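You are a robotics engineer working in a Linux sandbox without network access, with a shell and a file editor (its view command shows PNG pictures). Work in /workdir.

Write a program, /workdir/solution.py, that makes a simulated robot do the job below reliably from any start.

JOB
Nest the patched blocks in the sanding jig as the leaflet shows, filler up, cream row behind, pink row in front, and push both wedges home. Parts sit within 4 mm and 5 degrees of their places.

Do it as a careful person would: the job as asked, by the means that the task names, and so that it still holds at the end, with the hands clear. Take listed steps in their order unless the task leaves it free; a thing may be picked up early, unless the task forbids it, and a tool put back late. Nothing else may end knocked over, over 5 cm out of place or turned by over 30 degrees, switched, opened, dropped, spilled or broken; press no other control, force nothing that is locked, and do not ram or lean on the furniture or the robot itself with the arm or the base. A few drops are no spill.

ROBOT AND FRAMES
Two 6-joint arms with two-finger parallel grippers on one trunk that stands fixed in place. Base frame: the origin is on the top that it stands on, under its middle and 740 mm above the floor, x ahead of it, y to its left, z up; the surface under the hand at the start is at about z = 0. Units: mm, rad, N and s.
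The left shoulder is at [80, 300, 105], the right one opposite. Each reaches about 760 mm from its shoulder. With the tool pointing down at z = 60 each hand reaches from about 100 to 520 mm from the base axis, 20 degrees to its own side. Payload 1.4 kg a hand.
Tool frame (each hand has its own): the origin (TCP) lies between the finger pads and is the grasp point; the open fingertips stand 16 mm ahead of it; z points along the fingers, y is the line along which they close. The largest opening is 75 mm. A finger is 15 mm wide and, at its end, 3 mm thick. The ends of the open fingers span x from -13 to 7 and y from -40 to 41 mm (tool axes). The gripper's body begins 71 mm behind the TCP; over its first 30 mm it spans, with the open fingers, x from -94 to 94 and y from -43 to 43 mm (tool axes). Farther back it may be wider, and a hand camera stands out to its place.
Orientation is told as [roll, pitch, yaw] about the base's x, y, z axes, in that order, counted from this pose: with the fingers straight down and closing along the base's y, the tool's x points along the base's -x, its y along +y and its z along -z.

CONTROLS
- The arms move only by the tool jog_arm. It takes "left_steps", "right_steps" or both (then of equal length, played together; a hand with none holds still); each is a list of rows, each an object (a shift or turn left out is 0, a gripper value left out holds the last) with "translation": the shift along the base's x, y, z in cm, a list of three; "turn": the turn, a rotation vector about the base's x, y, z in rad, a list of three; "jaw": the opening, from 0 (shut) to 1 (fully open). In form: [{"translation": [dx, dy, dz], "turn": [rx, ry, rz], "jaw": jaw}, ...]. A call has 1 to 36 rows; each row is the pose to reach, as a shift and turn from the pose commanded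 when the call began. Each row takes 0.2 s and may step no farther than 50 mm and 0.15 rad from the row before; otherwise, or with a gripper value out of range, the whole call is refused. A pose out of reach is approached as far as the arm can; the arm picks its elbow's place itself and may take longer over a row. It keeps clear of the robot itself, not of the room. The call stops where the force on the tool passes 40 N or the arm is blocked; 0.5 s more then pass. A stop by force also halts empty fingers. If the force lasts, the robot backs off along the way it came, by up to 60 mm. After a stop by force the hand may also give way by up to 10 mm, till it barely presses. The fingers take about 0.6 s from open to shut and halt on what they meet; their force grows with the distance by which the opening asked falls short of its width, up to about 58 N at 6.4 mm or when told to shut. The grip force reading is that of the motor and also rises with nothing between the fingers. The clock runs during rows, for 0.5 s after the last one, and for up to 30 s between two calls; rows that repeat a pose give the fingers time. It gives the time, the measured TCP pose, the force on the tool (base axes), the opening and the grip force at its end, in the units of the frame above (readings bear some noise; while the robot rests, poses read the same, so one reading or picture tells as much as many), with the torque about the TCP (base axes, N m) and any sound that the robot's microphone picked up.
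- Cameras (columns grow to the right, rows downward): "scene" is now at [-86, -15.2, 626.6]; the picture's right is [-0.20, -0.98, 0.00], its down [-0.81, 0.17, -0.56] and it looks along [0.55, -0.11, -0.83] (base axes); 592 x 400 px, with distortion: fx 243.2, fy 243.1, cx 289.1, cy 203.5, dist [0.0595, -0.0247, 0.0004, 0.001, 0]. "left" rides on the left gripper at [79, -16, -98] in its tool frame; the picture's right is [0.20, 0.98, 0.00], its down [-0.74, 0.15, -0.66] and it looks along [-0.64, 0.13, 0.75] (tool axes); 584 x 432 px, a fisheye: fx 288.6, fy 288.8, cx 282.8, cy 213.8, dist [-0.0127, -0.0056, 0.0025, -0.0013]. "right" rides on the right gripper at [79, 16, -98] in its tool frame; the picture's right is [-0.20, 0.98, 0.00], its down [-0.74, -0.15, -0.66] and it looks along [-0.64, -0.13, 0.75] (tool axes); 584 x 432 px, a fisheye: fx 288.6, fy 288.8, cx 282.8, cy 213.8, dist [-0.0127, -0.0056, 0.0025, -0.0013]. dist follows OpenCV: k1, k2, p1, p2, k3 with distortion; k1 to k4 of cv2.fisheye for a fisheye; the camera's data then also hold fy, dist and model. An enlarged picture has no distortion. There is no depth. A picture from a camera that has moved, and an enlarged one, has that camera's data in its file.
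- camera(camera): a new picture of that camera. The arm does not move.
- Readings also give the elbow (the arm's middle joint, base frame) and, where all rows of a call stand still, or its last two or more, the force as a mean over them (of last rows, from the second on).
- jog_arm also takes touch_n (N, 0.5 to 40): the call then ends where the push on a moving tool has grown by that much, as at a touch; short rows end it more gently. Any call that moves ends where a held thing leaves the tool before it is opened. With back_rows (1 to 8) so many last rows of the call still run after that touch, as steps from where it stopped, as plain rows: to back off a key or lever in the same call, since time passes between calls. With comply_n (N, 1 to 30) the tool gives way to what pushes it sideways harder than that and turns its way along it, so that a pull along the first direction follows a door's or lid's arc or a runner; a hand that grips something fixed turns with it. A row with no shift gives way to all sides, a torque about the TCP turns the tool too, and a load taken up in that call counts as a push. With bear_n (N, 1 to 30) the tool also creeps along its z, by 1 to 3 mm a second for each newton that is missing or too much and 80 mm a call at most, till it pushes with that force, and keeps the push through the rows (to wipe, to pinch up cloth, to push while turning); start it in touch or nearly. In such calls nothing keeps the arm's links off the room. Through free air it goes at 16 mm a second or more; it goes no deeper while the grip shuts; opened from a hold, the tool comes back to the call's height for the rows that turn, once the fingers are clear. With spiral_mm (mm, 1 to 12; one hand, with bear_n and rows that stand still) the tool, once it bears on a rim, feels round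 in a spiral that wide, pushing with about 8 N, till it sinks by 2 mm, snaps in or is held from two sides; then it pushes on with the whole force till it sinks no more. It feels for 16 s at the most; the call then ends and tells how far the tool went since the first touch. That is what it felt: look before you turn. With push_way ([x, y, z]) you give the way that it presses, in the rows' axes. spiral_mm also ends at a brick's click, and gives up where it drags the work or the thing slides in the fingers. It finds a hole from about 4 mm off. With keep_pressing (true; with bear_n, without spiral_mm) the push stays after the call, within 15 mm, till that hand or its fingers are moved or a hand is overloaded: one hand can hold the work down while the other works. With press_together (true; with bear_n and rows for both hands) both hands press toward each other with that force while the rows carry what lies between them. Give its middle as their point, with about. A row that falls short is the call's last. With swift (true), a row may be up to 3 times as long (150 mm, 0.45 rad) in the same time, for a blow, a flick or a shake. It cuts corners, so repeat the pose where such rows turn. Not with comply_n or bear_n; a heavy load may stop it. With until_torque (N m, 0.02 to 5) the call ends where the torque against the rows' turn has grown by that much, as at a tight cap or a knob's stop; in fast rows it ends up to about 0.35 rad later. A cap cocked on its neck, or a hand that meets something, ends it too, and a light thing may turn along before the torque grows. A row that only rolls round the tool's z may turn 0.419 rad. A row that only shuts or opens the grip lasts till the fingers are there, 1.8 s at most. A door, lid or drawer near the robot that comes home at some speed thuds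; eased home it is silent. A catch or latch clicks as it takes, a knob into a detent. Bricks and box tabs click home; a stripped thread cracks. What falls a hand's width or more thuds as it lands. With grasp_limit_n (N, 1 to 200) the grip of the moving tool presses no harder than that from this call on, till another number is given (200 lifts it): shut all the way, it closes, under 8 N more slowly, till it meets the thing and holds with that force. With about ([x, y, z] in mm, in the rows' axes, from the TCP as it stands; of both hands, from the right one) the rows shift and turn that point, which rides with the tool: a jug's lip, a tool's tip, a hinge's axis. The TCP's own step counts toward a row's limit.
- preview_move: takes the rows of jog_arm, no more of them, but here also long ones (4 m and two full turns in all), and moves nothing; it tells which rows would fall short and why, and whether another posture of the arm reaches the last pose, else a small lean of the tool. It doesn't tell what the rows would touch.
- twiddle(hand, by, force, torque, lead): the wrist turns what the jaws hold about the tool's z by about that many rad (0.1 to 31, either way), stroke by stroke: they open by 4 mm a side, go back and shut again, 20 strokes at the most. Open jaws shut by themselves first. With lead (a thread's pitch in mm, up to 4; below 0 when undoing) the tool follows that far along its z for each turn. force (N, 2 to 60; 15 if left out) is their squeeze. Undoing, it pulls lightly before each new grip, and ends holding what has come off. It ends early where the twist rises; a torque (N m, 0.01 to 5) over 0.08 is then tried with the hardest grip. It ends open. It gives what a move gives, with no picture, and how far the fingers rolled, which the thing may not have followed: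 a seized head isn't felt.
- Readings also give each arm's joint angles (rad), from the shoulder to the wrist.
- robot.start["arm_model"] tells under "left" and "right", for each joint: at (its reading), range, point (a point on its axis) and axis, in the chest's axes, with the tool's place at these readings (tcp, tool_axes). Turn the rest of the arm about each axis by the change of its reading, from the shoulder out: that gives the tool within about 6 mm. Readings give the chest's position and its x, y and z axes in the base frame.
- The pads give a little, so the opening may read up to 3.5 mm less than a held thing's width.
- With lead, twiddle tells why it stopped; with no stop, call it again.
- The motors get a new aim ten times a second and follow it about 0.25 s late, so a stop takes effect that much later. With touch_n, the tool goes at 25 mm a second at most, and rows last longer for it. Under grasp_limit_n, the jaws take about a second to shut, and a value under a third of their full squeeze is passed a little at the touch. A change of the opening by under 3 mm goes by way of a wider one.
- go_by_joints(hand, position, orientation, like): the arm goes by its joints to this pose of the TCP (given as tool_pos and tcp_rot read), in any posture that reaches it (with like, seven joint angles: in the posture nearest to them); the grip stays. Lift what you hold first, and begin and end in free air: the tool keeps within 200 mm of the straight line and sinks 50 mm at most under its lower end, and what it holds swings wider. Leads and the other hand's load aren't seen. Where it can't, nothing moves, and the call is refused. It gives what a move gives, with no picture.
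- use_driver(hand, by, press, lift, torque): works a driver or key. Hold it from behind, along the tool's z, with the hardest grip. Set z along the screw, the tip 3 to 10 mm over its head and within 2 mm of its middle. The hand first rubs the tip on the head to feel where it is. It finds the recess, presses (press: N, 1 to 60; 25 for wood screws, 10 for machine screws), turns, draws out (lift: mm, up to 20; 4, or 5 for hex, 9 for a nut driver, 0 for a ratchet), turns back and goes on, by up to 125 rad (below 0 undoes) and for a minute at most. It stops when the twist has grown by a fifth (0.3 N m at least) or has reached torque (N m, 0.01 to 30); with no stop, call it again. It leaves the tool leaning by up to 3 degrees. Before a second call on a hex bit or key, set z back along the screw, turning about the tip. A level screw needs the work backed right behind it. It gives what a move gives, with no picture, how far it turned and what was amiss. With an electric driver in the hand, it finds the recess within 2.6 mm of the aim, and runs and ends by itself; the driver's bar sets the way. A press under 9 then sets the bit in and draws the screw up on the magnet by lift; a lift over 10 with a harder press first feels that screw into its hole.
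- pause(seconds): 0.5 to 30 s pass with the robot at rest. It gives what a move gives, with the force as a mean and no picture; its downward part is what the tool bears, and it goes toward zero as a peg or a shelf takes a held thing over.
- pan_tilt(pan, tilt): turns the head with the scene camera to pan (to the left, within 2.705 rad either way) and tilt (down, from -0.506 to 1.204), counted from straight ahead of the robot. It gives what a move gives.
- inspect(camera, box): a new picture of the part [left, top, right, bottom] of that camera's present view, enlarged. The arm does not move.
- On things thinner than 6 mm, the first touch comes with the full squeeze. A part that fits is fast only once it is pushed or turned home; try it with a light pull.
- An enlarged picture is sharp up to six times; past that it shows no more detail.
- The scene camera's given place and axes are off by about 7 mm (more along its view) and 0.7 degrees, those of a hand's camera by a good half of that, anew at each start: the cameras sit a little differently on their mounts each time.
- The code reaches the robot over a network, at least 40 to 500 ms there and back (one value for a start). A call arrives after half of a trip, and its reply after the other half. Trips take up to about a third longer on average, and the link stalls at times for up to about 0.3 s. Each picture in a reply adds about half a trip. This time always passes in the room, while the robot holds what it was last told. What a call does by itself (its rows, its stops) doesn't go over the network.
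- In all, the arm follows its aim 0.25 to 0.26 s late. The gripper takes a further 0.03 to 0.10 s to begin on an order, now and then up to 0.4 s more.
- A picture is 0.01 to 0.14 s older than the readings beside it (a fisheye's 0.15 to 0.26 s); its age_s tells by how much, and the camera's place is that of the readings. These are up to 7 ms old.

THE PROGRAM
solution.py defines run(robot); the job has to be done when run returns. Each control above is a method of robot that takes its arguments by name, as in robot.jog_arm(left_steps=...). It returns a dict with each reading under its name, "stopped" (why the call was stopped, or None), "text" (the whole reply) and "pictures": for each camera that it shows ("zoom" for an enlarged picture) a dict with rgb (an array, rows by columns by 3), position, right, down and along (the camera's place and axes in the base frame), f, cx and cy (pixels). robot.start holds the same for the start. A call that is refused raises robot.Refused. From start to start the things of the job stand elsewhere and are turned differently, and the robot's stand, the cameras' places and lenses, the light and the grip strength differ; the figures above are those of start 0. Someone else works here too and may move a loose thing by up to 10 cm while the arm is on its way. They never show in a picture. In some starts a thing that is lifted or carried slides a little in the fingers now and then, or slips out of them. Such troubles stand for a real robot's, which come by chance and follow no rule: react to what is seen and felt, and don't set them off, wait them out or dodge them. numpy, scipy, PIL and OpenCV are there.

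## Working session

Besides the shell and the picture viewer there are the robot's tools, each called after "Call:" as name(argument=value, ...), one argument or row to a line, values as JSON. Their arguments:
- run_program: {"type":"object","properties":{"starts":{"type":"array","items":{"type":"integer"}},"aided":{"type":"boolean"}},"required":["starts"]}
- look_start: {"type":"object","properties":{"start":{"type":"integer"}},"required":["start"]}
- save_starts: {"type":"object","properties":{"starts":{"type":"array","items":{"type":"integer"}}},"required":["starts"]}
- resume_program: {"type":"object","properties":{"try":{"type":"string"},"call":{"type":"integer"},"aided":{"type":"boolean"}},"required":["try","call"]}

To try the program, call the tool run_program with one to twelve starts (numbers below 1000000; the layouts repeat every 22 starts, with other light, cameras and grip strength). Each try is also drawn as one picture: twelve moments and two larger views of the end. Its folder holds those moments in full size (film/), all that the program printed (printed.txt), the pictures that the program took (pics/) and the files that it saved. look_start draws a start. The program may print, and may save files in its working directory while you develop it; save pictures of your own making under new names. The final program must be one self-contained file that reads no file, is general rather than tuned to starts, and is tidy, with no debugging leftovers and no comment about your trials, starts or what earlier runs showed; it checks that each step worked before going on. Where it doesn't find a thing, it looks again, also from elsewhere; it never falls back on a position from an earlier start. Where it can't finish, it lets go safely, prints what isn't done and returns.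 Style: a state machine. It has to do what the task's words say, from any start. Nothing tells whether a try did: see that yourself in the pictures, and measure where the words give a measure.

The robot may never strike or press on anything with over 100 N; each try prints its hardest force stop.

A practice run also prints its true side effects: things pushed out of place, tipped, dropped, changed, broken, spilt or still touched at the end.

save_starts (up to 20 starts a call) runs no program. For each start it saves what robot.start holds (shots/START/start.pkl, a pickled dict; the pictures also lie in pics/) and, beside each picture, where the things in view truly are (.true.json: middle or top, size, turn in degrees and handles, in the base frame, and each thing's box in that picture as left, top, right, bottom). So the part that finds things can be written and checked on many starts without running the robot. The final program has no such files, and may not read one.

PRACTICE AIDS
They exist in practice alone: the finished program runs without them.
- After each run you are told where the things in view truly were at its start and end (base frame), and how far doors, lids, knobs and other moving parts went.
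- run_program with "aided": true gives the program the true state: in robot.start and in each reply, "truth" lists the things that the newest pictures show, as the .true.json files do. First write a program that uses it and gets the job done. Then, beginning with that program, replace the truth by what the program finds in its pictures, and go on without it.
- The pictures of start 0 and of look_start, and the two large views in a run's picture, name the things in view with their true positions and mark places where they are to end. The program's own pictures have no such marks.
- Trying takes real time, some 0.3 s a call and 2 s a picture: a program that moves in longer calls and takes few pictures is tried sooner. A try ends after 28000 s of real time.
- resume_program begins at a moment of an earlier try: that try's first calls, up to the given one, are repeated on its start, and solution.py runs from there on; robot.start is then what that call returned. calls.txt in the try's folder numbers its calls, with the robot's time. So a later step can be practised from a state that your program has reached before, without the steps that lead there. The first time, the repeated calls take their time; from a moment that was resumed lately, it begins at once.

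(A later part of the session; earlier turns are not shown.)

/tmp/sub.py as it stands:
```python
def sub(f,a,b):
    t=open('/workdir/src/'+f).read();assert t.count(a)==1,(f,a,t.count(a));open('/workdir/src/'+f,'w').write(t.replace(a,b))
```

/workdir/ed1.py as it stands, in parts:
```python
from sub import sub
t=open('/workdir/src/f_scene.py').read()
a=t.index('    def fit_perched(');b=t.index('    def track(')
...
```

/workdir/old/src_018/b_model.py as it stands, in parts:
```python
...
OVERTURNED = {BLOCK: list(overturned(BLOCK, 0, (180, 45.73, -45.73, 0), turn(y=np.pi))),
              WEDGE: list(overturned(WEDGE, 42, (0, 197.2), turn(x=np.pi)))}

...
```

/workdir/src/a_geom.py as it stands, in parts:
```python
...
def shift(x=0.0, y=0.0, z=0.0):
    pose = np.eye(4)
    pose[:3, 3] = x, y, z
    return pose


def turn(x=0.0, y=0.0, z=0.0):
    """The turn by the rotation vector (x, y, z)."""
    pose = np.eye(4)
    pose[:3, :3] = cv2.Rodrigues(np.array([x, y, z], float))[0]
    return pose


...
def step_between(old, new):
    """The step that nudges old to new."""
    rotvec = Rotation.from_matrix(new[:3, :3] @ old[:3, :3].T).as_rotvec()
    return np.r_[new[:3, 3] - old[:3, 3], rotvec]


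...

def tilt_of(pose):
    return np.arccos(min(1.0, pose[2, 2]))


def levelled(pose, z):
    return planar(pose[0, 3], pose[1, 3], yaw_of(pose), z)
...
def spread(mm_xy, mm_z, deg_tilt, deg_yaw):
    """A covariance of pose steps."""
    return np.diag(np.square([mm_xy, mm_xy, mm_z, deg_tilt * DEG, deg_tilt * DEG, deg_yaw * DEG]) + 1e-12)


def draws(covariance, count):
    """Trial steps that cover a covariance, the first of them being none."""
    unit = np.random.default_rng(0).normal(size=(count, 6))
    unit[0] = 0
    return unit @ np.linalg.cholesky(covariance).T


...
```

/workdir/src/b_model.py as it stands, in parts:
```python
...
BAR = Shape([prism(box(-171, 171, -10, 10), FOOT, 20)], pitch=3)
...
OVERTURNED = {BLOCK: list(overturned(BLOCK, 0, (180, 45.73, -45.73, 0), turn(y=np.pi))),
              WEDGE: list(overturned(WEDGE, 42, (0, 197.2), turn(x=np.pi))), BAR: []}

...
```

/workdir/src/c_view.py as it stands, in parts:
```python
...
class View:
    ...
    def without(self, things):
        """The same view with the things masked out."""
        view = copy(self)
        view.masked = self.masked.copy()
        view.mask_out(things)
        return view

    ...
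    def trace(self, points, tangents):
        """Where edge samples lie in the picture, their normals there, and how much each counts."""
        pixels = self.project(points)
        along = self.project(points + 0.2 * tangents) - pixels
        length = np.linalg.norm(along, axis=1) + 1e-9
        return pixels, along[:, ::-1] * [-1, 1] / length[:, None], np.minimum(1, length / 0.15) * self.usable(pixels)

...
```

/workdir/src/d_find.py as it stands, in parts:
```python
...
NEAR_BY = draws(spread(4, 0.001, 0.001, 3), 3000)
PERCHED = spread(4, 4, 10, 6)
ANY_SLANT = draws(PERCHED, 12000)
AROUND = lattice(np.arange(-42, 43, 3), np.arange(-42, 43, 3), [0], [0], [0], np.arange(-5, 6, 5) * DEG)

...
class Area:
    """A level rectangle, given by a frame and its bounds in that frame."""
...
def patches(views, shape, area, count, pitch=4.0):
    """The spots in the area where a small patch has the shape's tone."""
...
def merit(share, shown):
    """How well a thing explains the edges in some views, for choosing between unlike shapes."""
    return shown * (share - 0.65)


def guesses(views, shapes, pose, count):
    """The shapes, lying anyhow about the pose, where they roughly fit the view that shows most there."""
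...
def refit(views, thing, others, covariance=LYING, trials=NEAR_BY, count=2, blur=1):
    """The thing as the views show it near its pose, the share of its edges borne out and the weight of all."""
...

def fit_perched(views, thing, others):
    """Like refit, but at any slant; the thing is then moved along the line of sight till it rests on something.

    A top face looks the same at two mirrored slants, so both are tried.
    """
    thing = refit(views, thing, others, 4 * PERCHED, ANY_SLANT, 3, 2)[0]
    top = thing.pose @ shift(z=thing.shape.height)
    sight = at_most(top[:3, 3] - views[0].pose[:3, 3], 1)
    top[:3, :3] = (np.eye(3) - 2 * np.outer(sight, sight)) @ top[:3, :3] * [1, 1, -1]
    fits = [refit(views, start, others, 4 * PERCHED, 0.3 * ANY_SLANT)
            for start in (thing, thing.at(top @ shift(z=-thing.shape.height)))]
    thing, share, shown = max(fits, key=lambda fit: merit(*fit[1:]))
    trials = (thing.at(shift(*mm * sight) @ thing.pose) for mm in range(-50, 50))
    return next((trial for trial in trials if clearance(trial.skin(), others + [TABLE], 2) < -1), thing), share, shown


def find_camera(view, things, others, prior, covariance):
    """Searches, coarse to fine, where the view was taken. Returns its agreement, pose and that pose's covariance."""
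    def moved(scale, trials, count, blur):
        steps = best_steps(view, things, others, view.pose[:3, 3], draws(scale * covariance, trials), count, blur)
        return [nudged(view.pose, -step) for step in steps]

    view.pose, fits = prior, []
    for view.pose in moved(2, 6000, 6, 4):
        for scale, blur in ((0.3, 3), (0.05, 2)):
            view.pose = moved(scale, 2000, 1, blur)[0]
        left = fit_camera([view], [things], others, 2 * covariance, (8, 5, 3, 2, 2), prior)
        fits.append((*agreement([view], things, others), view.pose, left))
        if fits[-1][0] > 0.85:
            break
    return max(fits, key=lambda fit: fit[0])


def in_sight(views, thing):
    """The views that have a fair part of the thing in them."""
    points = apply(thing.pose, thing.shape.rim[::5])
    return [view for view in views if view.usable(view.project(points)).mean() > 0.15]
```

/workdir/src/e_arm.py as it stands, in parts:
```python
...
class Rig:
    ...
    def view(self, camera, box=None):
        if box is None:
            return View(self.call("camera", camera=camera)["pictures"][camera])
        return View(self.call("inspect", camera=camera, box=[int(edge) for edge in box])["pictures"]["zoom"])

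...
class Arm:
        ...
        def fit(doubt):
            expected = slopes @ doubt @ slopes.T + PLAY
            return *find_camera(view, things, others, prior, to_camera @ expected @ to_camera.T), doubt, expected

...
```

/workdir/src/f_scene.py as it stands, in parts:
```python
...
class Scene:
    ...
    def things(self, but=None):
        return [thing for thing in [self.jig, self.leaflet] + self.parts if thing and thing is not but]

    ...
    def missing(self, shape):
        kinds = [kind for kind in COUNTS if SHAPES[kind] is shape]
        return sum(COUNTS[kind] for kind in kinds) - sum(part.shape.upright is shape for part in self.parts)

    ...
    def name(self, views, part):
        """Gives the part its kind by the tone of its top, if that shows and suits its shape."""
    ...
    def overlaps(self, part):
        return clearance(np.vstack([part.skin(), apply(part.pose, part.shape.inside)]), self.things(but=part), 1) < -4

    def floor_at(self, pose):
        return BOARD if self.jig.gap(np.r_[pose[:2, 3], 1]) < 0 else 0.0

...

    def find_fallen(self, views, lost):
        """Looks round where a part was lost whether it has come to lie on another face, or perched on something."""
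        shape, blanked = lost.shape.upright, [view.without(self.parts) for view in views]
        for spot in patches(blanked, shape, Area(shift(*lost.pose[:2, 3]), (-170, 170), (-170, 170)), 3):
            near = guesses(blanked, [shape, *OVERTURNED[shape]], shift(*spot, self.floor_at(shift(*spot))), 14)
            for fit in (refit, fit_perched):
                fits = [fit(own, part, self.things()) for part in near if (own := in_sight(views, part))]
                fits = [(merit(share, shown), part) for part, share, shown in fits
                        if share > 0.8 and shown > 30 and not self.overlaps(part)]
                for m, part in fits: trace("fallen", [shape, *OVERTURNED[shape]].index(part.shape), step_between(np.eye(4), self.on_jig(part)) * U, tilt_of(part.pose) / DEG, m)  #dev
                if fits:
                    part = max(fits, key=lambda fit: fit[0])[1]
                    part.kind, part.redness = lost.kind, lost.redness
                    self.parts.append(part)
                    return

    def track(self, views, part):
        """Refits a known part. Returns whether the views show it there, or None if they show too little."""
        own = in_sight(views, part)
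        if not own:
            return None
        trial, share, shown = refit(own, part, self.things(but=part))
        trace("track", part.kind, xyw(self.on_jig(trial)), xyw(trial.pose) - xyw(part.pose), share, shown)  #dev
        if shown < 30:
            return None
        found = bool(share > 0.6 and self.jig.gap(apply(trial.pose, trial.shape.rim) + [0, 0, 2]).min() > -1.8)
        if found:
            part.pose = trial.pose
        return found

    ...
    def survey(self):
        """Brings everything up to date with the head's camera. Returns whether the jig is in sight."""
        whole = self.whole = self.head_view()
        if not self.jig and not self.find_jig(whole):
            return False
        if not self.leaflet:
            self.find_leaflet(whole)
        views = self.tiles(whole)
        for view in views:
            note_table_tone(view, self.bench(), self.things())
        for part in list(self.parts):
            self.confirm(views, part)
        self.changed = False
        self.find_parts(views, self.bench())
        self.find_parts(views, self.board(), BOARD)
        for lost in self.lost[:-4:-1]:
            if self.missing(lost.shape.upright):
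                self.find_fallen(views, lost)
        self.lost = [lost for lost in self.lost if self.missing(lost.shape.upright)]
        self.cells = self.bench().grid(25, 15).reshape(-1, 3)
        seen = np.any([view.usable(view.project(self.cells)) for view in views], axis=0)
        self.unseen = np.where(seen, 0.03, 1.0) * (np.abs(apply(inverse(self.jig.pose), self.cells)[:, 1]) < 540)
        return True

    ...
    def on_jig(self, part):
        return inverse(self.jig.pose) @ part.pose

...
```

```bash
cd /workdir && sed -n 291,540p src/g_plan.py
```

```text
        """The transfers of the part straight to the place that the arms reach, with their costs, best first."""
        grips, ways = grips_on(part.shape, aside=place.aside), []
        for arm in self.arms if part.shape.is_upright else ():
            for goal in self.goals(place):
                costs = grip_costs(arm, part.pose, grips, 16) + grip_costs(arm, goal, grips, OVER_JIG - BOARD)
                ways += [(cost, Transfer(arm, part, grip, goal, place)) for cost, grip in zip(costs, grips) if cost < 9]
        return sorted(ways, key=lambda way: way[0])

    def ranked(self, parts, places):
        """The parts in the order that suits the first place, given that the others need parts too."""
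        if len(parts) < 2:
            return parts
        costs = np.array([[min([cost for cost, _ in self.direct_ways(part, place)], default=4) for place in places]
                          for part in parts]).clip(0, 4)

        def total(k):
            rest = np.delete(costs, k, 0)[:, 1:]
            return costs[k, 0] + rest[linear_sum_assignment(rest)].sum()

        return [parts[k] for k in sorted(range(len(parts)), key=total)]

    def direct(self, part, place):
        fit = (move for _, move in self.direct_ways(part, place) if self.can_pick(move) and self.can_put(move))
        return next((move for move, _ in zip(fit, range(3)) if self.can_carry(move)), None)

    def free_spots(self, part, keep_free=()):
        """Poses on the table where the part would lie well clear of everything."""
        spots = lattice(np.arange(-420, 61, 35), np.arange(-490, 491, 35), np.arange(12) * 30 * DEG)
        poses = np.array([self.scene.jig.pose @ planar(*spot) for spot in spots])
        points = swept(poses, part.shape.foot)
        free = apply(inverse(self.scene.jig.pose), points)[:, 0] > -480
        for thing in self.scene.things(but=part) + STAND + list(keep_free):
            near = np.flatnonzero(np.linalg.norm(points - thing.pose[:3, 3], axis=1) < thing.shape.radius + 40)
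            free[near] &= thing.gap(points[near]) > (45 if thing in STAND else 30)
        return poses[free.reshape(len(poses), -1).all(1)]

    def staged(self, part, place=None, keep_free=()):
        """A transfer to a handy spot on the table; with a place, to one from which it goes there directly.

        An overturned part is tilted over its lower edge there.
        """
        spots = self.free_spots(part, keep_free)
        costs = np.linalg.norm(spots[:, :3, 3] - part.pose[:3, 3], axis=1) / 400 + self.hardship(part, spots) / 25
        if not part.shape.is_upright:
            costs = costs + (20 - self.gaps(part, spots, UNDER_HAND, 20)) / 5
            place, spots = None, spots @ shift(y=part.shape.low[1]) @ turn(x=TILT) @ shift(y=-part.shape.low[1])
        if place:
            costs = costs + self.onward_costs(part, spots, place)
        grips = grips_on(part.shape, self.scene.is_loose(part))
        ways = []
        for arm in self.arms:
            picks = grip_costs(arm, part.pose, grips, 22)
            usable = [k for k in np.argsort(picks) if picks[k] < 9]
            usable = (k for k in usable if self.can_pick(Transfer(arm, part, grips[k], None)))
            for k, _ in zip(usable, range(6)):
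                totals = costs + picks[k] + grip_costs(arm, spots, grips[k:k + 1], CARRY)[:, 0]
                ways += [(totals[n], Transfer(arm, part, grips[k], spots[n])) for n in np.argsort(totals)[:12]]
        for cost, move in sorted(ways, key=lambda way: way[0])[:30]:
            if cost < np.inf and self.can_put(move) and (not place or self.leads_on(move, place)) and self.can_carry(move):
                return move
        return None

    def onward_costs(self, part, spots, place):
        grips, costs = grips_on(part.shape, aside=place.aside), np.full(len(spots), np.inf)
        for arm in self.arms:
            for goal in self.goals(place):
                puts = grip_costs(arm, goal, grips, OVER_JIG - BOARD)
                usable = (k for k in np.argsort(puts)
                          if puts[k] < 9 and self.can_put(Transfer(arm, part, grips[k], goal, place)))
                for k, _ in zip(usable, range(4)):
                    costs = np.minimum(costs, puts[k] + 2 * grip_costs(arm, spots, grips[k:k + 1], CARRY)[:, 0])
        return costs

    def leads_on(self, move, place):
        """Whether the part could go straight to the place after the transfer."""
        pose, move.part.pose = move.part.pose, move.goal
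        onward = self.direct(move.part, place)
        move.part.pose = pose
        return onward

    def unloading(self, move):
        """The transfer, turned toward a spot on the table that suits the way the part is held now."""
        arm = move.arm
        spots = self.free_spots(move.part, keep_free=[move.part.at(move.goal)])
        tools = spots @ inverse(arm.held.pose)
        costs = np.linalg.norm(spots[:, :3, 3] - arm.tool[:3, 3], axis=1) + 100 * np.abs(
            arm.joints(tools)[:, 5] - arm.joints(arm.tool)[5])
        costs[~(np.minimum(arm.room(tools), arm.room(raised(tools, CARRY))) > 0.08)] = np.inf
        for k in np.argsort(costs)[:20]:
            new = Transfer(arm, move.part, move.grip, spots[k])
            if self.can_put(new) and route(arm, arm.tool, new.way_down()[0], arm.opening, self.obstacles(arm), arm.held):
                return new
        return None

    # ------------------------------------------------------------ parts that the fingers don't get round

    def nearest_arm(self, part):
        return min(self.arms, key=lambda arm: np.linalg.norm(part.pose[:3, 3] - arm_base(arm.side)))

    def distance(self, part):
        return np.linalg.norm(part.pose[:3, 3] - arm_base(self.nearest_arm(part).side))

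    def gaps(self, part, poses, points, limit):
        """For the part at each of the poses, how far these points of it are from all else, up to the limit."""
        points = swept(poses.reshape(-1, 4, 4), np.array(points, float))
        gaps = np.full(len(points), float(limit))
        for thing in self.scene.things(but=part) + STAND:
            near = np.linalg.norm(points - thing.pose[:3, 3], axis=1) < thing.shape.radius + limit
            if near.any():
                gaps[near] = np.minimum(gaps[near], thing.gap(points[near]))
        return gaps.reshape(*poses.shape[:-2], -1).min(-1)

    def hardship(self, part, poses):
        """About how many mm the part lacks, at each of the poses, to lie where fingers easily get round it."""
        offsets = poses[..., None, :3, 3] - [arm_base(arm.side) for arm in self.arms]
        radius = np.linalg.norm(offsets, axis=-1)
        lengthwise = np.abs((offsets * poses[..., None, :3, 0]).sum(-1)) / radius
        reach = np.maximum(radius - 460 - 150 * lengthwise, 200 - radius).clip(0) + 0.2 * np.abs(radius - 340)
        x, y, width, _ = STATIONS[part.shape][0]
        beside = self.gaps(part, poses, [(x, y + side * (width / 2 + 6), 20) for side in (1, -1)], 12)
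        return reach.min(-1) + 4 * (12 - beside) + 0.5 * (110 - self.gaps(part, poses, [(x, y, 150)], 110))

    def lane(self, part):
        """The part at poses along the straight way into the nearest arm's easy reach."""
        offset, radius = part.pose[:3, 3] - arm_base(self.nearest_arm(part).side), self.distance(part)
        easy = np.clip(radius + np.clip(340 - radius, -70, 70), 230, 520)
        end = shift(*offset * (easy / radius - 1)) @ part.pose
        return [part.at(pose) for pose in [part.pose] + line(part.pose, end, 25)]

    def gathering(self, places):
        """A move that fetches a far part while the jig is still low enough to reach over."""
        far = [part for part in self.scene.parts if self.scene.is_loose(part) and self.distance(part) > 570]
        lanes = {part: self.lane(part) for part in far}
        for part in sorted(far, key=self.distance):
            place = next((place for place in places[::-1] if place.kind == part.kind), None)
            keep_free = [thing for other in far if other is not part for thing in lanes[other]]
            if move := self.staged(part, place, keep_free) or self.staged(part, None, keep_free) or self.easing(part):
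                return move
        return None

    def easing(self, part):
        """A move that makes a part easier to pick up: another one is taken out of its way, or it is slid."""
        lane = self.lane(part)
        points = np.vstack([thing.skin() for thing in lane])
        blockers = [other for other in self.scene.parts
                    if other is not part and self.scene.is_loose(other) and other.least_gap(points, 22) < 22]
        blockers.sort(key=lambda other: self.hardship(other, other.pose))
        for other in blockers:
            if move := self.staged(other, keep_free=lane):
                return move
        return next(filter(None, map(self.stroke, [part] + blockers)), None)

    def stroke(self, part):
        """The stroke that leaves a loose part handiest; one at its side is preferred to one on its top."""
        poses = part.pose @ np.array([[shift(*length * way) for length in STROKE_LENGTHS] for way in STROKE_WAYS])
        gains = self.hardship(part, part.pose) - self.hardship(part, poses) - 0.05 * STROKE_LENGTHS
        gaps = self.gaps(part, poses, part.shape.foot, 10)
        gains[np.maximum.accumulate(gaps < self.gaps(part, part.pose, part.shape.foot, 10) - 1, axis=1)] = 0
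        options = [(gain.max() / (1 + contact.on_top), contact, way, STROKE_LENGTHS[gain.argmax()])
                   for gain, way in zip(gains, STROKE_WAYS) if gain.max() > 5
                   for contact in [*side_contacts(part.shape, way), *top_contacts(part.shape, way)]]
        strokes = (self.stroke_for(part, *option[1:]) for option in sorted(options, key=lambda option: -option[0]))
        return next(filter(None, strokes), None)

    def stroke_for(self, part, contact, way, length):
        arm = self.nearest_arm(part)
        starts = contact.starts(part.pose, polar(arm.side, part.pose @ DOWN)[0])
        ends = shift(*(length + STROKE_GAP) * (part.pose[:3, :3] @ way)) @ starts
        usable = (np.minimum(arm.room(starts), arm.room(ends)) > 0.026) & (mishaps(arm.shunned, starts, 150) == 0)
        obstacles = self.obstacles(arm, part)
        pairs = (pair for pair in zip(starts[usable], ends[usable]) if is_clear(arm, pair, 0, obstacles, 2))
        for (start, end), _ in zip(pairs, range(5)):
            hover = above(arm, start, 35)
            down = line(hover, raised(start, 20), 10) + line(raised(start, 20), start, 10)
            if is_clear(arm, down + line(start, end, 15), 0, obstacles, 2) and (
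                    contact.on_top or is_clear(arm, down, 0, [part], 0)) and self.can_come(arm, hover, 0):
                stroke = Stroke(arm, part, [hover, contact.pressed(start), contact.pressed(end)])
                stroke.expected = part.pose @ shift(*length * way); stroke.top = contact.on_top  #dev
                return stroke
        return None

    def viewpoints(self):
        """Arms and tool poses from which a hand's camera sees spots worth a look, with those spots, best first."""
        scene, found = self.scene, []
        for arm in self.arms:
            for bearing, radius, twist in lattice(np.arange(-1.2, 2.3, 0.35), [250, 400], [-1.4, -0.7, 0, 0.7, 1.4]):
                tool = from_polar(arm.side, [bearing * arm.side, radius, 120, twist, 0, 0])
                rays = apply(inverse(tool @ arm.mount), scene.cells)
                seen = (np.abs(rays[:, 0]) < 0.7 * rays[:, 2]) & (np.abs(rays[:, 1] / rays[:, 2] + 0.05) < 0.3)
                seen &= np.linalg.norm(rays, axis=1) < 380
                if scene.unseen[seen].sum() > 0.4:
                    found.append((arm, tool, seen))
        return sorted(found, key=lambda view: -scene.unseen[view[2]].sum())

    # ------------------------------------------------------------ the last millimetres

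    def entry(self, move):
        """The poses through which a held part goes from above the jig to its goal."""
        goal, place = move.goal, move.place
        if place.kind == "bar":
            end = -np.sign(goal[:3, 0] @ move.arm.tool[:3, 0])      # the end that the camera sees goes in first
            aside = np.zeros(3) if place.push else (self.scene.jig.pose @ place.pose - goal)[:3, 3]
            marks = ((-4.5, OVER_JIG - 3, 2), (-4.5, 30, 2), (4, 30, 2), (3, BOARD + 6, 0), (0, BOARD + HOVER, 0))
            poses = [shift(*aside) @ goal @ shift(x * end, 0, z - BOARD) @ turn(y=tilt * DEG * end) for x, z, tilt in marks]
            return poses + [shift(*overshot(-aside)) @ poses[-1]]
        if place.kind == "wedge":
            return [raised(goal, OVER_JIG - BOARD), raised(goal, HOVER)]
        movable = [part for part in self.scene.parts if apart(part.pose, goal)[0] < 60 + part.shape.radius]
        outline = apply(goal, BLOCK.rim[BLOCK.rim[:, 2] == FOOT] + [0, 0, 8])
        offsets = lattice(np.arange(-8, 8.1, 0.5), np.arange(-8, 8.1, 0.5), [0]) @ goal[:3, :3].T
        points = outline + offsets[:, None]
        from_parts = np.min([part.gap(points).min(1) for part in movable] + [np.full(len(offsets), 9)], axis=0)
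        from_jig, far = self.scene.jig.gap(points).min(1), np.linalg.norm(offsets, axis=1)
        upper = offsets[np.argmax(np.minimum(from_parts, 3.5) - 0.15 * far)]
        lower = offsets[np.argmax(np.minimum(np.minimum(from_jig, 2.5), from_parts + 1.8) - 0.15 * far)]
        trace("entry", upper @ self.scene.jig.pose[:3, :3], lower @ self.scene.jig.pose[:3, :3], np.max(np.minimum(from_parts, 3.5)))  #dev
        past, home = upper + overshot(lower - upper), lower + overshot(-lower) + self.scene.jig.pose[:3, 0]
        marks = ((upper, OVER_JIG - 3), (upper, FENCE + 2), (past, FENCE + 2),
                 (lower, BOARD + 10), (home, BOARD + 10), (home, BOARD + HOVER))
        return [shift(*offset[:2], z - BOARD) @ goal for offset, z in marks]

    def push(self, part, place):
        """The stroke that pushes a lined-up part to its place."""
        way = np.r_[place.push, 0.0]
        home = place.pose[:3, 3] + {BAR: (-10, 0, 0), WEDGE: (-2, -50, 0)}[part.shape]
        return self.shove(part, home, way, -(self.scene.miss(part, place.pose)[:3] @ way), place)

    def unjamming(self, bar):
        """The stroke that pushes a bar's end off the rail before which it is caught, if it is."""
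        out, other = sorted(apply(self.scene.on_jig(bar), [(-171, 0, 0), (171, 0, 0)]), key=lambda end: end[0])
        way = np.array([0, np.sign(other[1]), 0])
        return other[0] - out[0] > 8 and self.shove(bar, out + 12 * way - [2, 0, 0], way, 14)

    def shove(self, part, home, way, length, place=None):
        """The stroke that takes a point on the part's side that far along a way to its home (jig's frame)."""
        ways, across = [], turn(z=np.arctan2(way[1], way[0]) + np.pi / 2)
        for flip, lean, side_lean in lattice([0, np.pi], LEANS[2:-2], [0, -15 * DEG, 15 * DEG]):
            tips = shift(*home) @ across @ turn(z=flip) @ turn(y=lean) @ turn(x=side_lean)
            tool = lowest_at(tips @ DOWN @ shift(1.5, 0, 6 - TIP), BOARD + 7)
            before, end = (self.scene.jig.pose @ shift(*way * mm) @ tool for mm in (-length - 11, -5))
            tools = [raised(before, 34), before, end]
            for arm in self.arms:
                room = arm.room(tools).min()
                if room > 0.06:
                    ways.append((0.06 / room + (lean ** 2 + 4 * side_lean ** 2) / (25 * DEG) ** 2, arm, tools))
        for _, arm, tools in sorted(ways, key=lambda way: way[0]):
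            if is_clear(arm, line(*tools[:2], 10), 0, self.obstacles(arm), 1) and is_clear(
                    arm, line(*tools[1:], 10), 0, self.obstacles(arm, part), 1) and self.can_come(arm, tools[0], 0):
                return Stroke(arm, part, tools, place)
        return None
```

```bash
cd /workdir && cat src/h_job.py; cat src/z_tip.py
```

```text
from g_plan import *


# ---------------------------------------------------------------- the job, as a state machine

SQUEEZE, TOUCH, PUSH = 40.0, 12.0, 22.0     # N
OVERSHOOT = {BAR: 28.0, WEDGE: 17.0}        # how far the soft arm is aimed beyond a push's end
HIGHEST = {BLOCK: 11, BAR: 5, WEDGE: 9}     # how far above the board a part may at most be let go
PATIENCE, MOST_STEPS = 10, 90               # troubles without progress; steps in all


class Job:
    """Each state does one step, checks it, and returns the next state."""

    def __init__(self, robot):
        self.rig = Rig(robot)
        self.scene = Scene(self.rig)
        self.planner = Planner(self.scene)
        self.move = None
        self.trained = False
        self.pushed, self.pushes = set(), []    # places pushed home since the rows last changed; all pushes
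        self.troubles = self.steps = self.most_filled = self.tries = self.searches = 0

    def run(self):
        state = self.calibrate
        while state:
            trace("STATE", state.__name__)  #dev
            try:
                state = state()
            except Trouble as trouble:
                print(f"{state.__name__}: {trouble}")
                trace("TROUBLE", trouble)  #dev
                self.troubles += 1
                if self.move:
                    self.move.arm.shunned.append(self.move.arm.tool)
                state = self.recover if self.troubles <= PATIENCE + 2 else self.let_go

    # ------------------------------------------------------------ moves that the states share

    def travel(self, arm, goal, opening=None):
        obstacles = self.scene.obstacles() + self.rig.other(arm).body()
        span = arm.opening if opening is None else opening
        radii = RADII if self.scene.jig else (210,)
        for margin, stops in product((9, 4, 0), [[]] if arm.held else [[], [parked_tool(arm.side)]]):
            ways = [route(arm, a, b, span, obstacles, arm.held, radii, margin)
                    for a, b in zip([arm.tool] + stops, stops + [goal])]
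            if all(ways):
                arm.local_error = np.zeros(6)
                arm.go(sum(ways, []), opening, pace=0.7 if arm.held else 1.0)
                return
        raise Trouble(f"the {arm.name} arm has no free way")

    def park(self, *arms):
        for arm in arms:
            if apart(arm.tool, parked_tool(arm.side))[0] > 60:
                self.travel(arm, parked_tool(arm.side), min(arm.opening, 50))

    def come_over(self, arm, part, hover, opening):
        """Brings the hand to where hover() says, and makes sure by sight that the part is under it."""
        self.park(self.rig.other(arm))
        self.travel(arm, hover(), opening)
        for _ in range(3):
            if not self.scene.track([self.scene.look(arm, sure=False, moved=part)], part):
                self.scene.forget(part)
                raise Trouble(f"the {NAMES[part.kind]} is not where it was")
            distance, angle = apart(arm.tool, hover())
            if distance < 6 and angle < 4 * DEG:
                return
            arm.go([[hover()]], pace=0.5)
        raise Trouble(f"the hand doesn't get over the {NAMES[part.kind]}")

    def holds(self, arm):
        return abs(arm.opening - self.move.grip.width + 1) < 4.5

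    def check_hold(self, arm):
        if not self.holds(arm):
            raise Trouble(f"the {NAMES[self.move.part.kind]} is not between the fingers")

    # ------------------------------------------------------------ getting to know the bench

    def calibrate(self):
        for arm in self.rig.arms:
            if not arm.find_mount():
                raise Trouble(f"the {arm.name} hand's camera doesn't show the fingers")
        return self.survey

    def survey(self):
        self.move = None
        self.park(*self.rig.arms)
        if not self.scene.survey():
            self.rig.call("pan_tilt", pan=(0.0, 0.6, -0.6)[self.troubles % 3], tilt=0.95)
            raise Trouble("the jig is not in sight")
        self.searches = 0
        return self.search if self.trained else self.train

    def train(self):
        """Each hand looks at the bench from a few sides, which shows how its arm's readings err."""
        self.trained = True
        for arm in self.rig.arms:
            self.park(self.rig.other(arm))
            bearing, radius = polar(arm.side, self.scene.jig.pose @ shift(-90))[:2]
            for swing, nearer, twist in ((0, 210, 0), (-0.3, 110, 1.0), (0.3, 110, -1.0)):
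                tool = from_polar(arm.side, [bearing + swing, np.clip(radius - nearer, 240, 420), 115, twist, 0, 0])
                if self.planner.can_come(arm, tool, WIDEST):
                    self.travel(arm, tool, WIDEST)
                    self.scene.look(arm, sure=False)
        return self.search

    def search(self):
        """Looks with a hand's camera for parts that the head's camera didn't find."""
        if len(self.scene.parts) < len(PLACES) and self.searches < 10:
            for arm, tool, seen in self.planner.viewpoints()[:25]:
                if self.planner.can_come(arm, tool, WIDEST):
                    self.searches += 1
                    self.scene.unseen[seen] = 0
                    self.park(self.rig.other(arm))
                    self.travel(arm, tool, WIDEST)
                    self.scene.look_for_parts(arm)
                    return self.search
        return self.choose

    # ------------------------------------------------------------ choosing the next step

    def places_left(self):
        return [place for place in PLACES if not self.scene.occupant(place) or place.push and place not in self.pushed]

    def is_spent(self):
        return self.troubles >= PATIENCE or self.steps > MOST_STEPS

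    def choose(self):
        places = self.places_left()
        if len(PLACES) - len(places) > self.most_filled:
            self.most_filled, self.troubles = len(PLACES) - len(places), 0
        self.steps += 1
        if not places or self.is_spent():
            return self.review
        if self.scene.changed:
            return self.survey
        self.move, self.tries = None, 0
        return self.begin(self.planner.next_move(places), f"no part in sight can be brought to be the {places[0].name}")

    def begin(self, move, otherwise):
        if not move:
            raise Trouble(otherwise)
        self.move = move
        if isinstance(move, Stroke):
            state = self.push if move.place else self.slide
        else:
            state = self.carry if move.arm.held else self.approach
        trace("PLAN", move.place and move.place.name, state.__name__, move.arm.name, move.part.kind, xyw(self.scene.on_jig(move.part)), *([polar(move.arm.side, t) for t in move.tools()[1:]] + [xyw(inverse(self.scene.jig.pose) @ getattr(move, "expected", move.part.pose))] if isinstance(move, Stroke) else [xyw(inverse(self.scene.jig.pose) @ move.goal), move.opening, polar(move.arm.side, move.part.pose @ move.grip.pose), polar(move.arm.side, move.goal @ move.grip.pose)]))  #dev
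        return state

    # ------------------------------------------------------------ moving a part

    def approach(self):
        move = self.move
        self.come_over(move.arm, move.part, lambda: move.way_in()[0], max(move.opening, 50))
        return self.grasp

    def grasp(self):
        move, arm = self.move, self.move.arm
        hover, near, tool = move.way_in()
        arm.go([[near]], move.opening, pace=0.5)
        arm.go([[tool]], pace=0.3, touch_n=TOUCH)
        if arm.tool[2, 3] > tool[2, 3] + 1.8:
            arm.go([[raised(tool, tool[2, 3] - arm.tool[2, 3])]], pace=0.3, touch_n=TOUCH)
        if arm.tool[2, 3] > tool[2, 3] + 3.5:
            raise Trouble(f"the fingers don't get down beside the {NAMES[move.part.kind]}")
        arm.set_jaw(0, grasp_limit_n=SQUEEZE)
        self.check_hold(arm)
        self.scene.parts.remove(move.part)
        arm.held, arm.gripped = move.part.at(inverse(arm.tool) @ move.part.pose), inverse(move.grip.pose)
        if move.place and apart(move.part.pose, move.goal)[0] < 12 and not move.place.push:
            return self.adjust
        arm.go([[near], [hover]], pace=0.4)
        self.check_hold(arm)
        arm.snap(self.scene.things())
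        return self.carry

    def carry(self):
        move, arm = self.move, self.move.arm
        self.travel(arm, move.way_down()[0])
        self.check_hold(arm)
        return self.seat if move.place else self.tip_over if move.tilts else self.set_down

    def set_down(self):
        move, arm = self.move, self.move.arm
        self.scene.look(arm, sure=False)
        tool = move.way_down()[1]
        arm.go([[raised(tool, 10)]], pace=0.5)
        arm.move([[raised(tool, -1)]], pace=0.3, touch_n=TOUCH)
        self.check_hold(arm)
        if arm.tool[2, 3] > tool[2, 3] + 6:
            raise Trouble(f"something lies under the {NAMES[move.part.kind]}")
        return self.release

    def tip_over(self):
        """Stands the tilted part on its edge and draws the fingers from under it; the survey tells how it lies."""
        move, arm = self.move, self.move.arm
        self.scene.look(arm, sure=False)
        tool = move.way_down()[1]
        arm.go([[raised(tool, 14)]], pace=0.5)
        arm.move([[raised(tool, -8)]], pace=0.2, touch_n=TOUCH)
        trace("TIP", step_between(tool, arm.tool) * U, step_between(arm.aim, arm.reading) * U)  #dev
        self.check_hold(arm)
        self.scene.lose(arm)
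        arm.relax(move.release)
        back = shift(*move.goal[:3, 2] * (move.grip.bite + 22)) @ arm.tool
        arm.go([[back], [above(arm, back, 50)]], pace=0.3)
        return self.survey

    def seat(self):
        """Lowers the held part into the jig, past one edge at a time, till it hangs just over the board."""
        move, arm = self.move, self.move.arm
        self.tries += 1
        if self.tries > 5:
            raise Trouble(f"the {move.place.name} doesn't go in")
        self.scene.look(arm)
        if not self.planner.can_put(move, margin=-3.5):
            raise Trouble(f"the {NAMES[move.part.kind]} has slid too far in the fingers")
        poses = self.planner.entry(move)
        tools = [pose @ inverse(arm.held.pose) for pose in poses]
        distance, angle = apart(arm.tool, tools[0])
        arm.go([[tools[0]]], pace=0.4)
        if distance > 16 or angle > 4 * DEG:
            return self.seat
        arm.move([[tool] for tool in tools[1:]], pace=0.3, touch_n=TOUCH)
        self.check_hold(arm)
        return self.adjust

    def adjust(self):
        """Looks whether the held part is down in its place, and slides it by what it is off."""
        move, arm = self.move, self.move.arm
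        foot, highest = move.part.shape.foot, HIGHEST[move.part.shape]
        for slides in range(4):
            self.scene.look(arm)
            misses = apply(arm.load.pose, foot) - apply(move.goal, foot)
            off, up = np.linalg.norm(misses[:, :2], axis=1).max(), misses[:, 2].max()
            trace("SEAT", self.tries, slides, step_between(inverse(self.scene.jig.pose) @ move.goal, self.scene.on_jig(arm.load)) * U)  #dev
            if off < 2.3 + slides and up < (highest if slides else 4.5):
                return self.release
            if off > 12 or up > 1.5 * highest or slides == 3:
                break
            tool = shift(*arm.lead(2)[:2]) @ move.way_down()[1]
            arm.move([[raised(arm.tool, 3)], [raised(tool, max(up, HOVER) + 3)]], pace=0.3, touch_n=TOUCH)
            arm.move([[raised(tool, HOVER)]], pace=0.3, touch_n=TOUCH)
            self.check_hold(arm)
        arm.go([[raised(arm.tool, OVER_JIG - arm.load.pose[2, 3])]], pace=0.3)
        self.check_hold(arm)
        return self.seat

    def release(self):
        move, arm = self.move, self.move.arm
        move.part.pose = levelled(arm.load.pose, self.scene.floor_at(arm.load.pose))
        high = arm.load.pose[2, 3] > BOARD + 4
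        self.scene.put_down(move.part)
        arm.held = None
        if move.place and move.place.kind != "wedge":
            self.pushed.clear()
        arm.relax(move.release)
        arm.go([[raised(arm.tool, move.grip.bite + 8)], [above(arm, arm.tool, 38)]], pace=0.5)
        return self.press if high and move.part.shape is BLOCK else self.verify

    def press(self):
        """Presses down a block that was let go high, in case it hangs between its neighbours."""
        move, arm = self.move, self.move.arm
        tool = raised(move.part.pose @ move.grip.pose, move.grip.bite)
        arm.set_jaw(0)
        arm.move([[raised(tool, 14)], [raised(tool, -5)]], pace=0.3, touch_n=TOUCH)
        trace("PRESSED", step_between(tool, arm.tool) * U)  #dev
        arm.go([[raised(tool, 12)], [above(arm, tool, 30)]], pace=0.4)
        arm.set_jaw(move.release)
        return self.verify

    def verify(self):
        move, arm = self.move, self.move.arm
        if not self.scene.track([self.scene.look(arm, sure=False, moved=move.part)], move.part):
            raise Trouble(f"the {NAMES[move.part.kind]} doesn't lie where it was put")
        return self.choose

    def slide(self):
        """Slides a part with shut fingers; the survey then tells where it has got to."""
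        move, arm = self.move, self.move.arm
        self.come_over(arm, move.part, lambda: move.tools()[0], 0)
        start, end = (drawn_in(arm, tool) for tool in move.tools()[1:])
        self.scene.forget(move.part)
        arm.move([[raised(start, 25)], [start]], pace=0.3, touch_n=TOUCH)
        arm.move([line(start, end, 20)], pace=0.2, touch_n=TOUCH)
        arm.go([[raised(arm.tool, 20)], [above(arm, arm.tool, 45)]], pace=0.4)
        return self.survey

    def push(self):
        move, arm, place = self.move, self.move.arm, self.move.place
        hover, before, end = move.tools()
        self.come_over(arm, move.part, lambda: hover, 0)
        way = self.scene.jig.pose[:3, :2] @ place.push
        beyond = OVERSHOOT[move.part.shape] + min(16, 8 * self.pushes.count(place))
        self.pushes.append(place)
        arm.go([[hover], [before]], pace=0.3, touch_n=TOUCH)
        arm.move([line(before, shift(*beyond * way) @ end, 10)], pace=0.3, touch_n=PUSH)
        trace("PUSHED", (arm.tool[:3, 3] - end[:3, 3]) @ way, step_between(end, arm.tool) * U)  #dev
        short = max(0, (end[:3, 3] - arm.tool[:3, 3]) @ way)
        back = shift(*-(short + 4) * way) @ end
        arm.go([[back], [raised(back, 25)], [above(arm, back, 45)]], pace=0.4)
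        move.part.pose = shift(*-short * way) @ self.scene.jig.pose @ place.pose
        self.scene.confirm([self.scene.look(arm, sure=False, moved=move.part)], move.part)
        if self.scene.occupant(place):
            self.pushed.add(place)
            return self.inspect if place is FRONT_BAR else self.choose
        if place is FRONT_BAR:
            return self.unjam
        raise Trouble(f"the {place.name} is not home")

    def unjam(self):
        bar = self.move.part
        self.troubles += 1
        self.inspect()
        return self.begin(bar in self.scene.parts and self.planner.unjamming(bar), "the front bar is not home")

    def inspect(self):
        """Checks closely with the head's camera how the parts sit in the jig."""
        self.move = None
        self.park(*self.rig.arms)
        self.scene.inspect()
        trace("INSPECT", [tuple(np.round((self.scene.miss(q, p.pose) * U)[[0, 1, 5]], 1).tolist()) for p in PLACES for q in self.scene.parts if q.kind == p.kind and np.linalg.norm(self.scene.miss(q, p.pose)[:3]) < 20])  #dev
        return self.choose

    # ------------------------------------------------------------ mending and ending

    def recover(self):
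        """Sets down what is held, lifts the hands clear, and starts over from a fresh look."""
        for arm in self.rig.arms:
            if arm.held and not self.holds(arm):
                self.scene.lose(arm)
            if not arm.held and 3 < arm.opening < WIDEST - 20 and self.move and arm is self.move.arm:
                arm.relax(arm.opening + 6)
            if arm.tool[2, 3] < 85:
                arm.move([[raised(arm.tool, 15)], [above(arm, arm.tool, 40)]], pace=0.4)
            if arm.held:
                return self.begin(self.planner.unloading(self.move), "there is no spot to set the part down")
        return self.survey if all(arm.mount is not None for arm in self.rig.arms) else self.calibrate

    def review(self):
        self.inspect()
        scene = self.scene
        self.pushed -= {place for place in WEDGES if not scene.is_home(place)}
        if self.places_left() and not self.is_spent():
            self.troubles += 1
            return self.search
        return self.report

    def let_go(self):
        """Lowers what is still held till it rests, opens the fingers and lifts the hands."""
        for arm in self.rig.arms:
            with suppress(Trouble):
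                if arm.held:
                    arm.move([[raised(arm.tool, -arm.load.pose[2, 3])]], pace=0.3, touch_n=TOUCH)
                    arm.held = None
                    arm.relax(arm.opening + 10)
                arm.move([[above(arm, arm.tool, max(0, 100 - arm.tool[2, 3]))]], pace=0.4)
        return self.report

    def report(self):
        left = [place.name for place in PLACES if not self.scene.is_home(place)]
        print("not done: " + ", ".join(left) if left else "done: all parts sit in their places")


def run(robot):
    Job(robot).run()
def run(robot):
    job = Job(robot)
    job.scene.lost = [Thing("cream", BLOCK, shift(290, -100))]
    job.run()
```

```bash
cd /workdir && python3 - <<'E'
from sub import sub
import re
t=open('src/d_find.py').read()
a=t.index('def fit_perched'); b=t.index('def find_camera')
t=t[:a]+t[b:]
t=t.replace("PERCHED = spread(4, 4, 10, 6)\nANY_SLANT = draws(PERCHED, 12000)\n","")
open('src/d_find.py','w').write(t)
sub('src/a_geom.py','''def tilt_of(pose):
    return np.arccos(min(1.0, pose[2, 2]))


''','')
t=open('src/f_scene.py').read()
a=t.index('    def find_fallen'); b=t.index('    def track(')
t=t[:a]+'''    def find_fallen(self, views, lost):
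        """Looks round where a part was lost whether it has come to lie on another face."""
        shape, blanked = lost.shape.upright, [view.without(self.parts) for view in views]
        for spot in patches(blanked, shape, Area(shift(*lost.pose[:2, 3]), (-170, 170), (-170, 170)), 3):
            near = guesses(blanked, [shape, *OVERTURNED[shape]], shift(*spot, self.floor_at(shift(*spot))), 14)
            fits = [refit(own, part, self.things()) for part in near if (own := in_sight(views, part))]
            fits = [(merit(share, shown), part) for part, share, shown in fits
                    if share > 0.8 and shown > 30 and not self.overlaps(part)]
            for m, part in fits: trace("fallen", [shape, *OVERTURNED[shape]].index(part.shape), step_between(np.eye(4), self.on_jig(part)) * U, m)  #dev
            if fits:
                part = max(fits, key=lambda fit: fit[0])[1]
                if part.shape.is_upright:
                    self.name(in_sight(views, part), part)
                else:
                    part.kind = lost.kind
                if part.kind:
                    self.parts.append(part)
                    return

'''+t[b:]
t=t.replace("            if self.missing(lost.shape.upright):\n                self.find_fallen","            if self.missing(lost.shape.upright) and lost.shape is not BAR:\n                self.find_fallen")
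open('src/f_scene.py','w').write(t)
sub('src/b_model.py',", turn(x=np.pi))), BAR: []}",", turn(x=np.pi)))}")
E
grep -n "tilt_of\|perched\|PERCHED" src/*.py; cat t_plan.py; ls lay st; cat dv.py
```

```text
src/a_geom.py:93:def tilt_of(pose):
src/f_scene.py:163:        """Looks round where a part was lost whether it has come to lie on another face, or perched on something."""
src/f_scene.py:167:            for fit in (refit, fit_perched):
src/f_scene.py:171:                for m, part in fits: trace("fallen", [shape, *OVERTURNED[shape]].index(part.shape), step_between(np.eye(4), self.on_jig(part)) * U, tilt_of(part.pose) / DEG, m)  #dev
"""dry planning on stored layouts"""
from dv import *
for n in sys.argv[1:]:
    job=layout(n);sc=job.scene;devhead._ECHO.clear()
    out=[];t0=time.time();cur={a:parked_tool(a.side) for a in job.rig.arms};worst=0
    for it in range(60):
        t1=time.time();job.place=(job.places_left()+[None])[0]
        try: s=job.choose()
        except Trouble as e:
            p=[p for p in sc.spare() if p.kind==job.place.kind];out.append('!!%s%s'%(job.place.kind,[xyw(sc.on_jig(q)).round().tolist() for q in p]))
            if not p: break
            p[0].pose=sc.jig.pose@job.place.pose;continue
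        worst=max(worst,time.time()-t1)
        if s==job.review:break
        m=job.move;a=m.arm
        if s==job.push:
            out.append('push'+a.name[0]);m.part.pose=sc.jig.pose@job.place.pose;job.pushed.add(job.place);continue
        if s==job.slide:
            T=m.tools();d=T[2][:3,3]-T[1][:3,3];R=lambda p:np.linalg.norm(p[:3,3]-arm_base(a.side))
            out.append('%s%s(%d>%d,len%d,lean%d,z%d)'%('TOP' if m.top else 'SIDE',m.part.kind[0],R(m.part.pose),R(m.expected),np.linalg.norm(d),np.degrees(np.arccos(-T[1][2,2])),apply(T[1],FINGERS[1].corners)[:,2].min()));m.part.pose=m.expected;continue
        ok=route(a,cur[a],m.way_in()[0],max(50,m.opening),job.planner.obstacles(a))
        cur={b:parked_tool(b.side) for b in job.rig.arms};cur[a]=above(a,m.goal@m.grip.pose,38)
        out.append(('' if m.place else 'S')+m.part.kind[0]+a.name[0].upper()+str(int(round(np.degrees(polar(a.side,m.goal@m.grip.pose)[5]))))+('' if ok else '!!route')+('' if m.opening>m.grip.width+12 else '~%d'%(m.opening-m.grip.width)))
        m.part.pose=m.goal if not m.place or m.place.push else sc.jig.pose@m.place.pose
    print(n,round(time.time()-t0),round(worst),' '.join(out),flush=True)
lay:
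0.pkl
10.pkl
11.pkl
15.pkl
16.pkl
19.pkl
2.pkl
3.pkl
4.pkl
5.pkl
7.pkl
8.pkl
9.pkl
stuck15.pkl
stuck19.pkl

st:
016_start11_509.pkl
016_start16_30.pkl
016_start16_330.pkl
016_start16_444.pkl
016_start16_499.pkl
016_start16_577.pkl
016_start16_662.pkl
016_start16_736.pkl
016_start16_75.pkl
016_start5_374.pkl
016_start9_114.pkl
016_start9_333.pkl
017_start16_293.pkl
017_start16_378.pkl
017_start16_500.pkl
017_start9_182.pkl
mastdata.pkl
over2.pkl
strokes.pkl
sv_015_start0.pkl
sv_015_start10.pkl
sv_015_start2.pkl
sv_015_start7.pkl
sv_016_start1.pkl
sv_016_start13.pkl
sv_016_start3.pkl
sv_016_start4.pkl
sv_017_start11.pkl
sv_017_start12.pkl
sv_017_start14.pkl
sv_017_start15.pkl
sv_017_start16.pkl
sv_017_start17.pkl
sv_017_start18.pkl
sv_017_start19.pkl
sv_017_start5.pkl
sv_017_start6.pkl
sv_017_start8.pkl
sv_017_start9.pkl
"""dev helpers"""
import sys,os,json,glob,pickle,time
os.environ['OMP_NUM_THREADS']=os.environ['OPENBLAS_NUM_THREADS']='1'
sys.path.insert(0,os.environ.get('SRC','/workdir/src'))
from PIL import Image
import builtins,devhead
for _n in('trace','U','xyw'):setattr(builtins,_n,getattr(devhead,_n))
devhead._ECHO.append(print)
import importlib
globals().update({k:v for k,v in vars(importlib.import_module(sorted(os.path.basename(f)[:-3] for f in glob.glob('/workdir/src/[a-y]_*.py'))[-1])).items() if k[0]!='_'})
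np.set_printoptions(precision=2,suppress=True,linewidth=200)
U=np.array([1,1,1,57.3,57.3,57.3])
def pic(f):
    d=json.load(open(f[:-4]+'.json'));d['rgb']=np.array(Image.open(f).convert('RGB'));return d
def draw(v,T,others=(),k=1,gamma=0.8):
    im=(255*(v.rgb/255.)**gamma).astype('u1');im[v.masked>0]=im[v.masked>0]//4*3+np.array([0,0,50],'u1')
    im=cv2.resize(im,None,fx=k,fy=k,interpolation=cv2.INTER_CUBIC)
    if T:
        for u in v.project(v.edges(T,others)[0]):
            x,y=np.rint((u+.5)*k-.5).astype(int);im[y,x]=(0,255,0)
    return im
def mont(ims,cols,out='v/a.png',scale=1):
    h=max(i.shape[0] for i in ims);w=max(i.shape[1] for i in ims);R=np.zeros((h*((len(ims)-1)//cols+1),w*cols,3),'u1')
    for k,i in enumerate(ims):R[k//cols*h:k//cols*h+i.shape[0],k%cols*w:k%cols*w+i.shape[1]]=i
    if scale!=1:R=cv2.resize(R,None,fx=scale,fy=scale,interpolation=cv2.INTER_AREA)
    Image.fromarray(R).save(out)
def read_tool(r,h):
    T=shift(*r[h+'_tool_pos']);T[:3,:3]=Rotation.from_euler('xyz',r[h+'_tcp_rot']).as_matrix();return T@DOWN
def robot_things(r):
    T=[]
    for h,s in SIDES.items():
        t=read_tool(r,h);T+=hand_of(t,r[h+'_opening'])+links_of(s,joints_for(s,t))
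    return T
def xyw(p): return np.array([p[0,3],p[1,3],yaw_of(p)/DEG])
class End(BaseException): pass
def load_log(run):
    L=pickle.load(open(run+'/log.pkl','rb'));fs=sorted(glob.glob(run+'/pics/*.png'),key=lambda f:int(os.path.basename(f).split('_')[0]))
    k=len(L[0][2]['pictures'])
    for i,l in enumerate(L):
        for c,p in l[2]['pictures'].items():
            if i==0: p['file']=f'{run}/pics/000_{c}.png'
            else: p['file']=fs[k] if k<len(fs) else None;k+=1
    return L
def with_rgb(r):
    r=dict(r);r['pictures']={c:dict(p,rgb=np.array(Image.open(p['file']).convert('RGB'))) for c,p in r['pictures'].items() if p['file'] and os.path.exists(p['file'])};return r
class Replay:
    class Refused(Exception): pass
    def __init__(s,run,stop=10**9):
        s.L=load_log(run);s.k=0;s.start=with_rgb(s.L[0][2]);s.stop=stop;devhead._LOG[:]=[0]
    def __getattr__(s,name):
        def call(**k):
            if s.k+1>=len(s.L) or s.k+1>s.stop: raise End()
            if s.L[s.k+1][0]!=name: print('DIVERGED at',s.k+1,name,s.L[s.k+1][0]);raise End()
            s.k+=1;devhead._LOG.append(0);r=s.L[s.k][2]
            if 'refused' in r: raise s.Refused(r['refused'])
            return with_rgb(r)
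        return call
def truth_of(L):
    d={}
    for l in L:
        for t in l[2].get('truth') or []: d[tuple(t['centre'])]=t
    return [t for t in d.values() if t['name']!='leaflet']
def kind_of(t): return [k for k in SHAPES if k in t['name']][0]
def why(arm,tools,opening,obstacles,held=None):
    tools=np.asarray(tools);out=['room %.2f'%arm.room(tools).min()]
    if arm.room(tools).min()<=-1: return out
    hand=hand_of(np.eye(4),opening)+([held] if held else [])
    for h in hand:
        for o in obstacles:
            c=clearance(swept(tools,h.skin()),[o],14)
            if c<14: out.append(f'{h.kind}-{o.kind} {c:.1f}')
    for k in (1,2,3):
        P=np.vstack([links_of(arm.side,q)[k].skin() for q in arm.joints(tools)])
        for o in obstacles:
            c=clearance(P,[o],18)
            if c<18: out.append(f'link{k}-{o.kind} {c:.1f}')
    W=np.vstack([h.skin() for h in hand])
    out.append('self %.1f'%min(clearance(apply(t,W),links_of(arm.side,q)[:2],20) for t,q in zip(tools,arm.joints(tools))))
    return out
class R0:
    start=pickle.load(open('/workdir/shots/0/start.pkl','rb'))
    class Refused(Exception):pass
def layout(n):
    L=pickle.load(open(f'/workdir/lay/{n}.pkl','rb'));job=Job(R0);sc=job.scene
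    sc.jig=Thing('jig',JIG,L['jig']);sc.leaflet=Thing('leaflet',LEAFLET,L['leaflet']);sc.parts=[Thing(k,SHAPES[k],p) for k,p in L['parts']];return jobTraceback (most recent call last):
  File "<stdin>", line 8, in <module>
  File "/workdir/sub.py", line 2, in sub
    t=open('/workdir/src/'+f).read();assert t.count(a)==1,(f,a,t.count(a));open('/workdir/src/'+f,'w').write(t.replace(a,b))
      ~~~~^^^^^^^^^^^^^^^^^^^
FileNotFoundError: [Errno 2] No such file or directory: '/workdir/src/src/a_geom.py'
```

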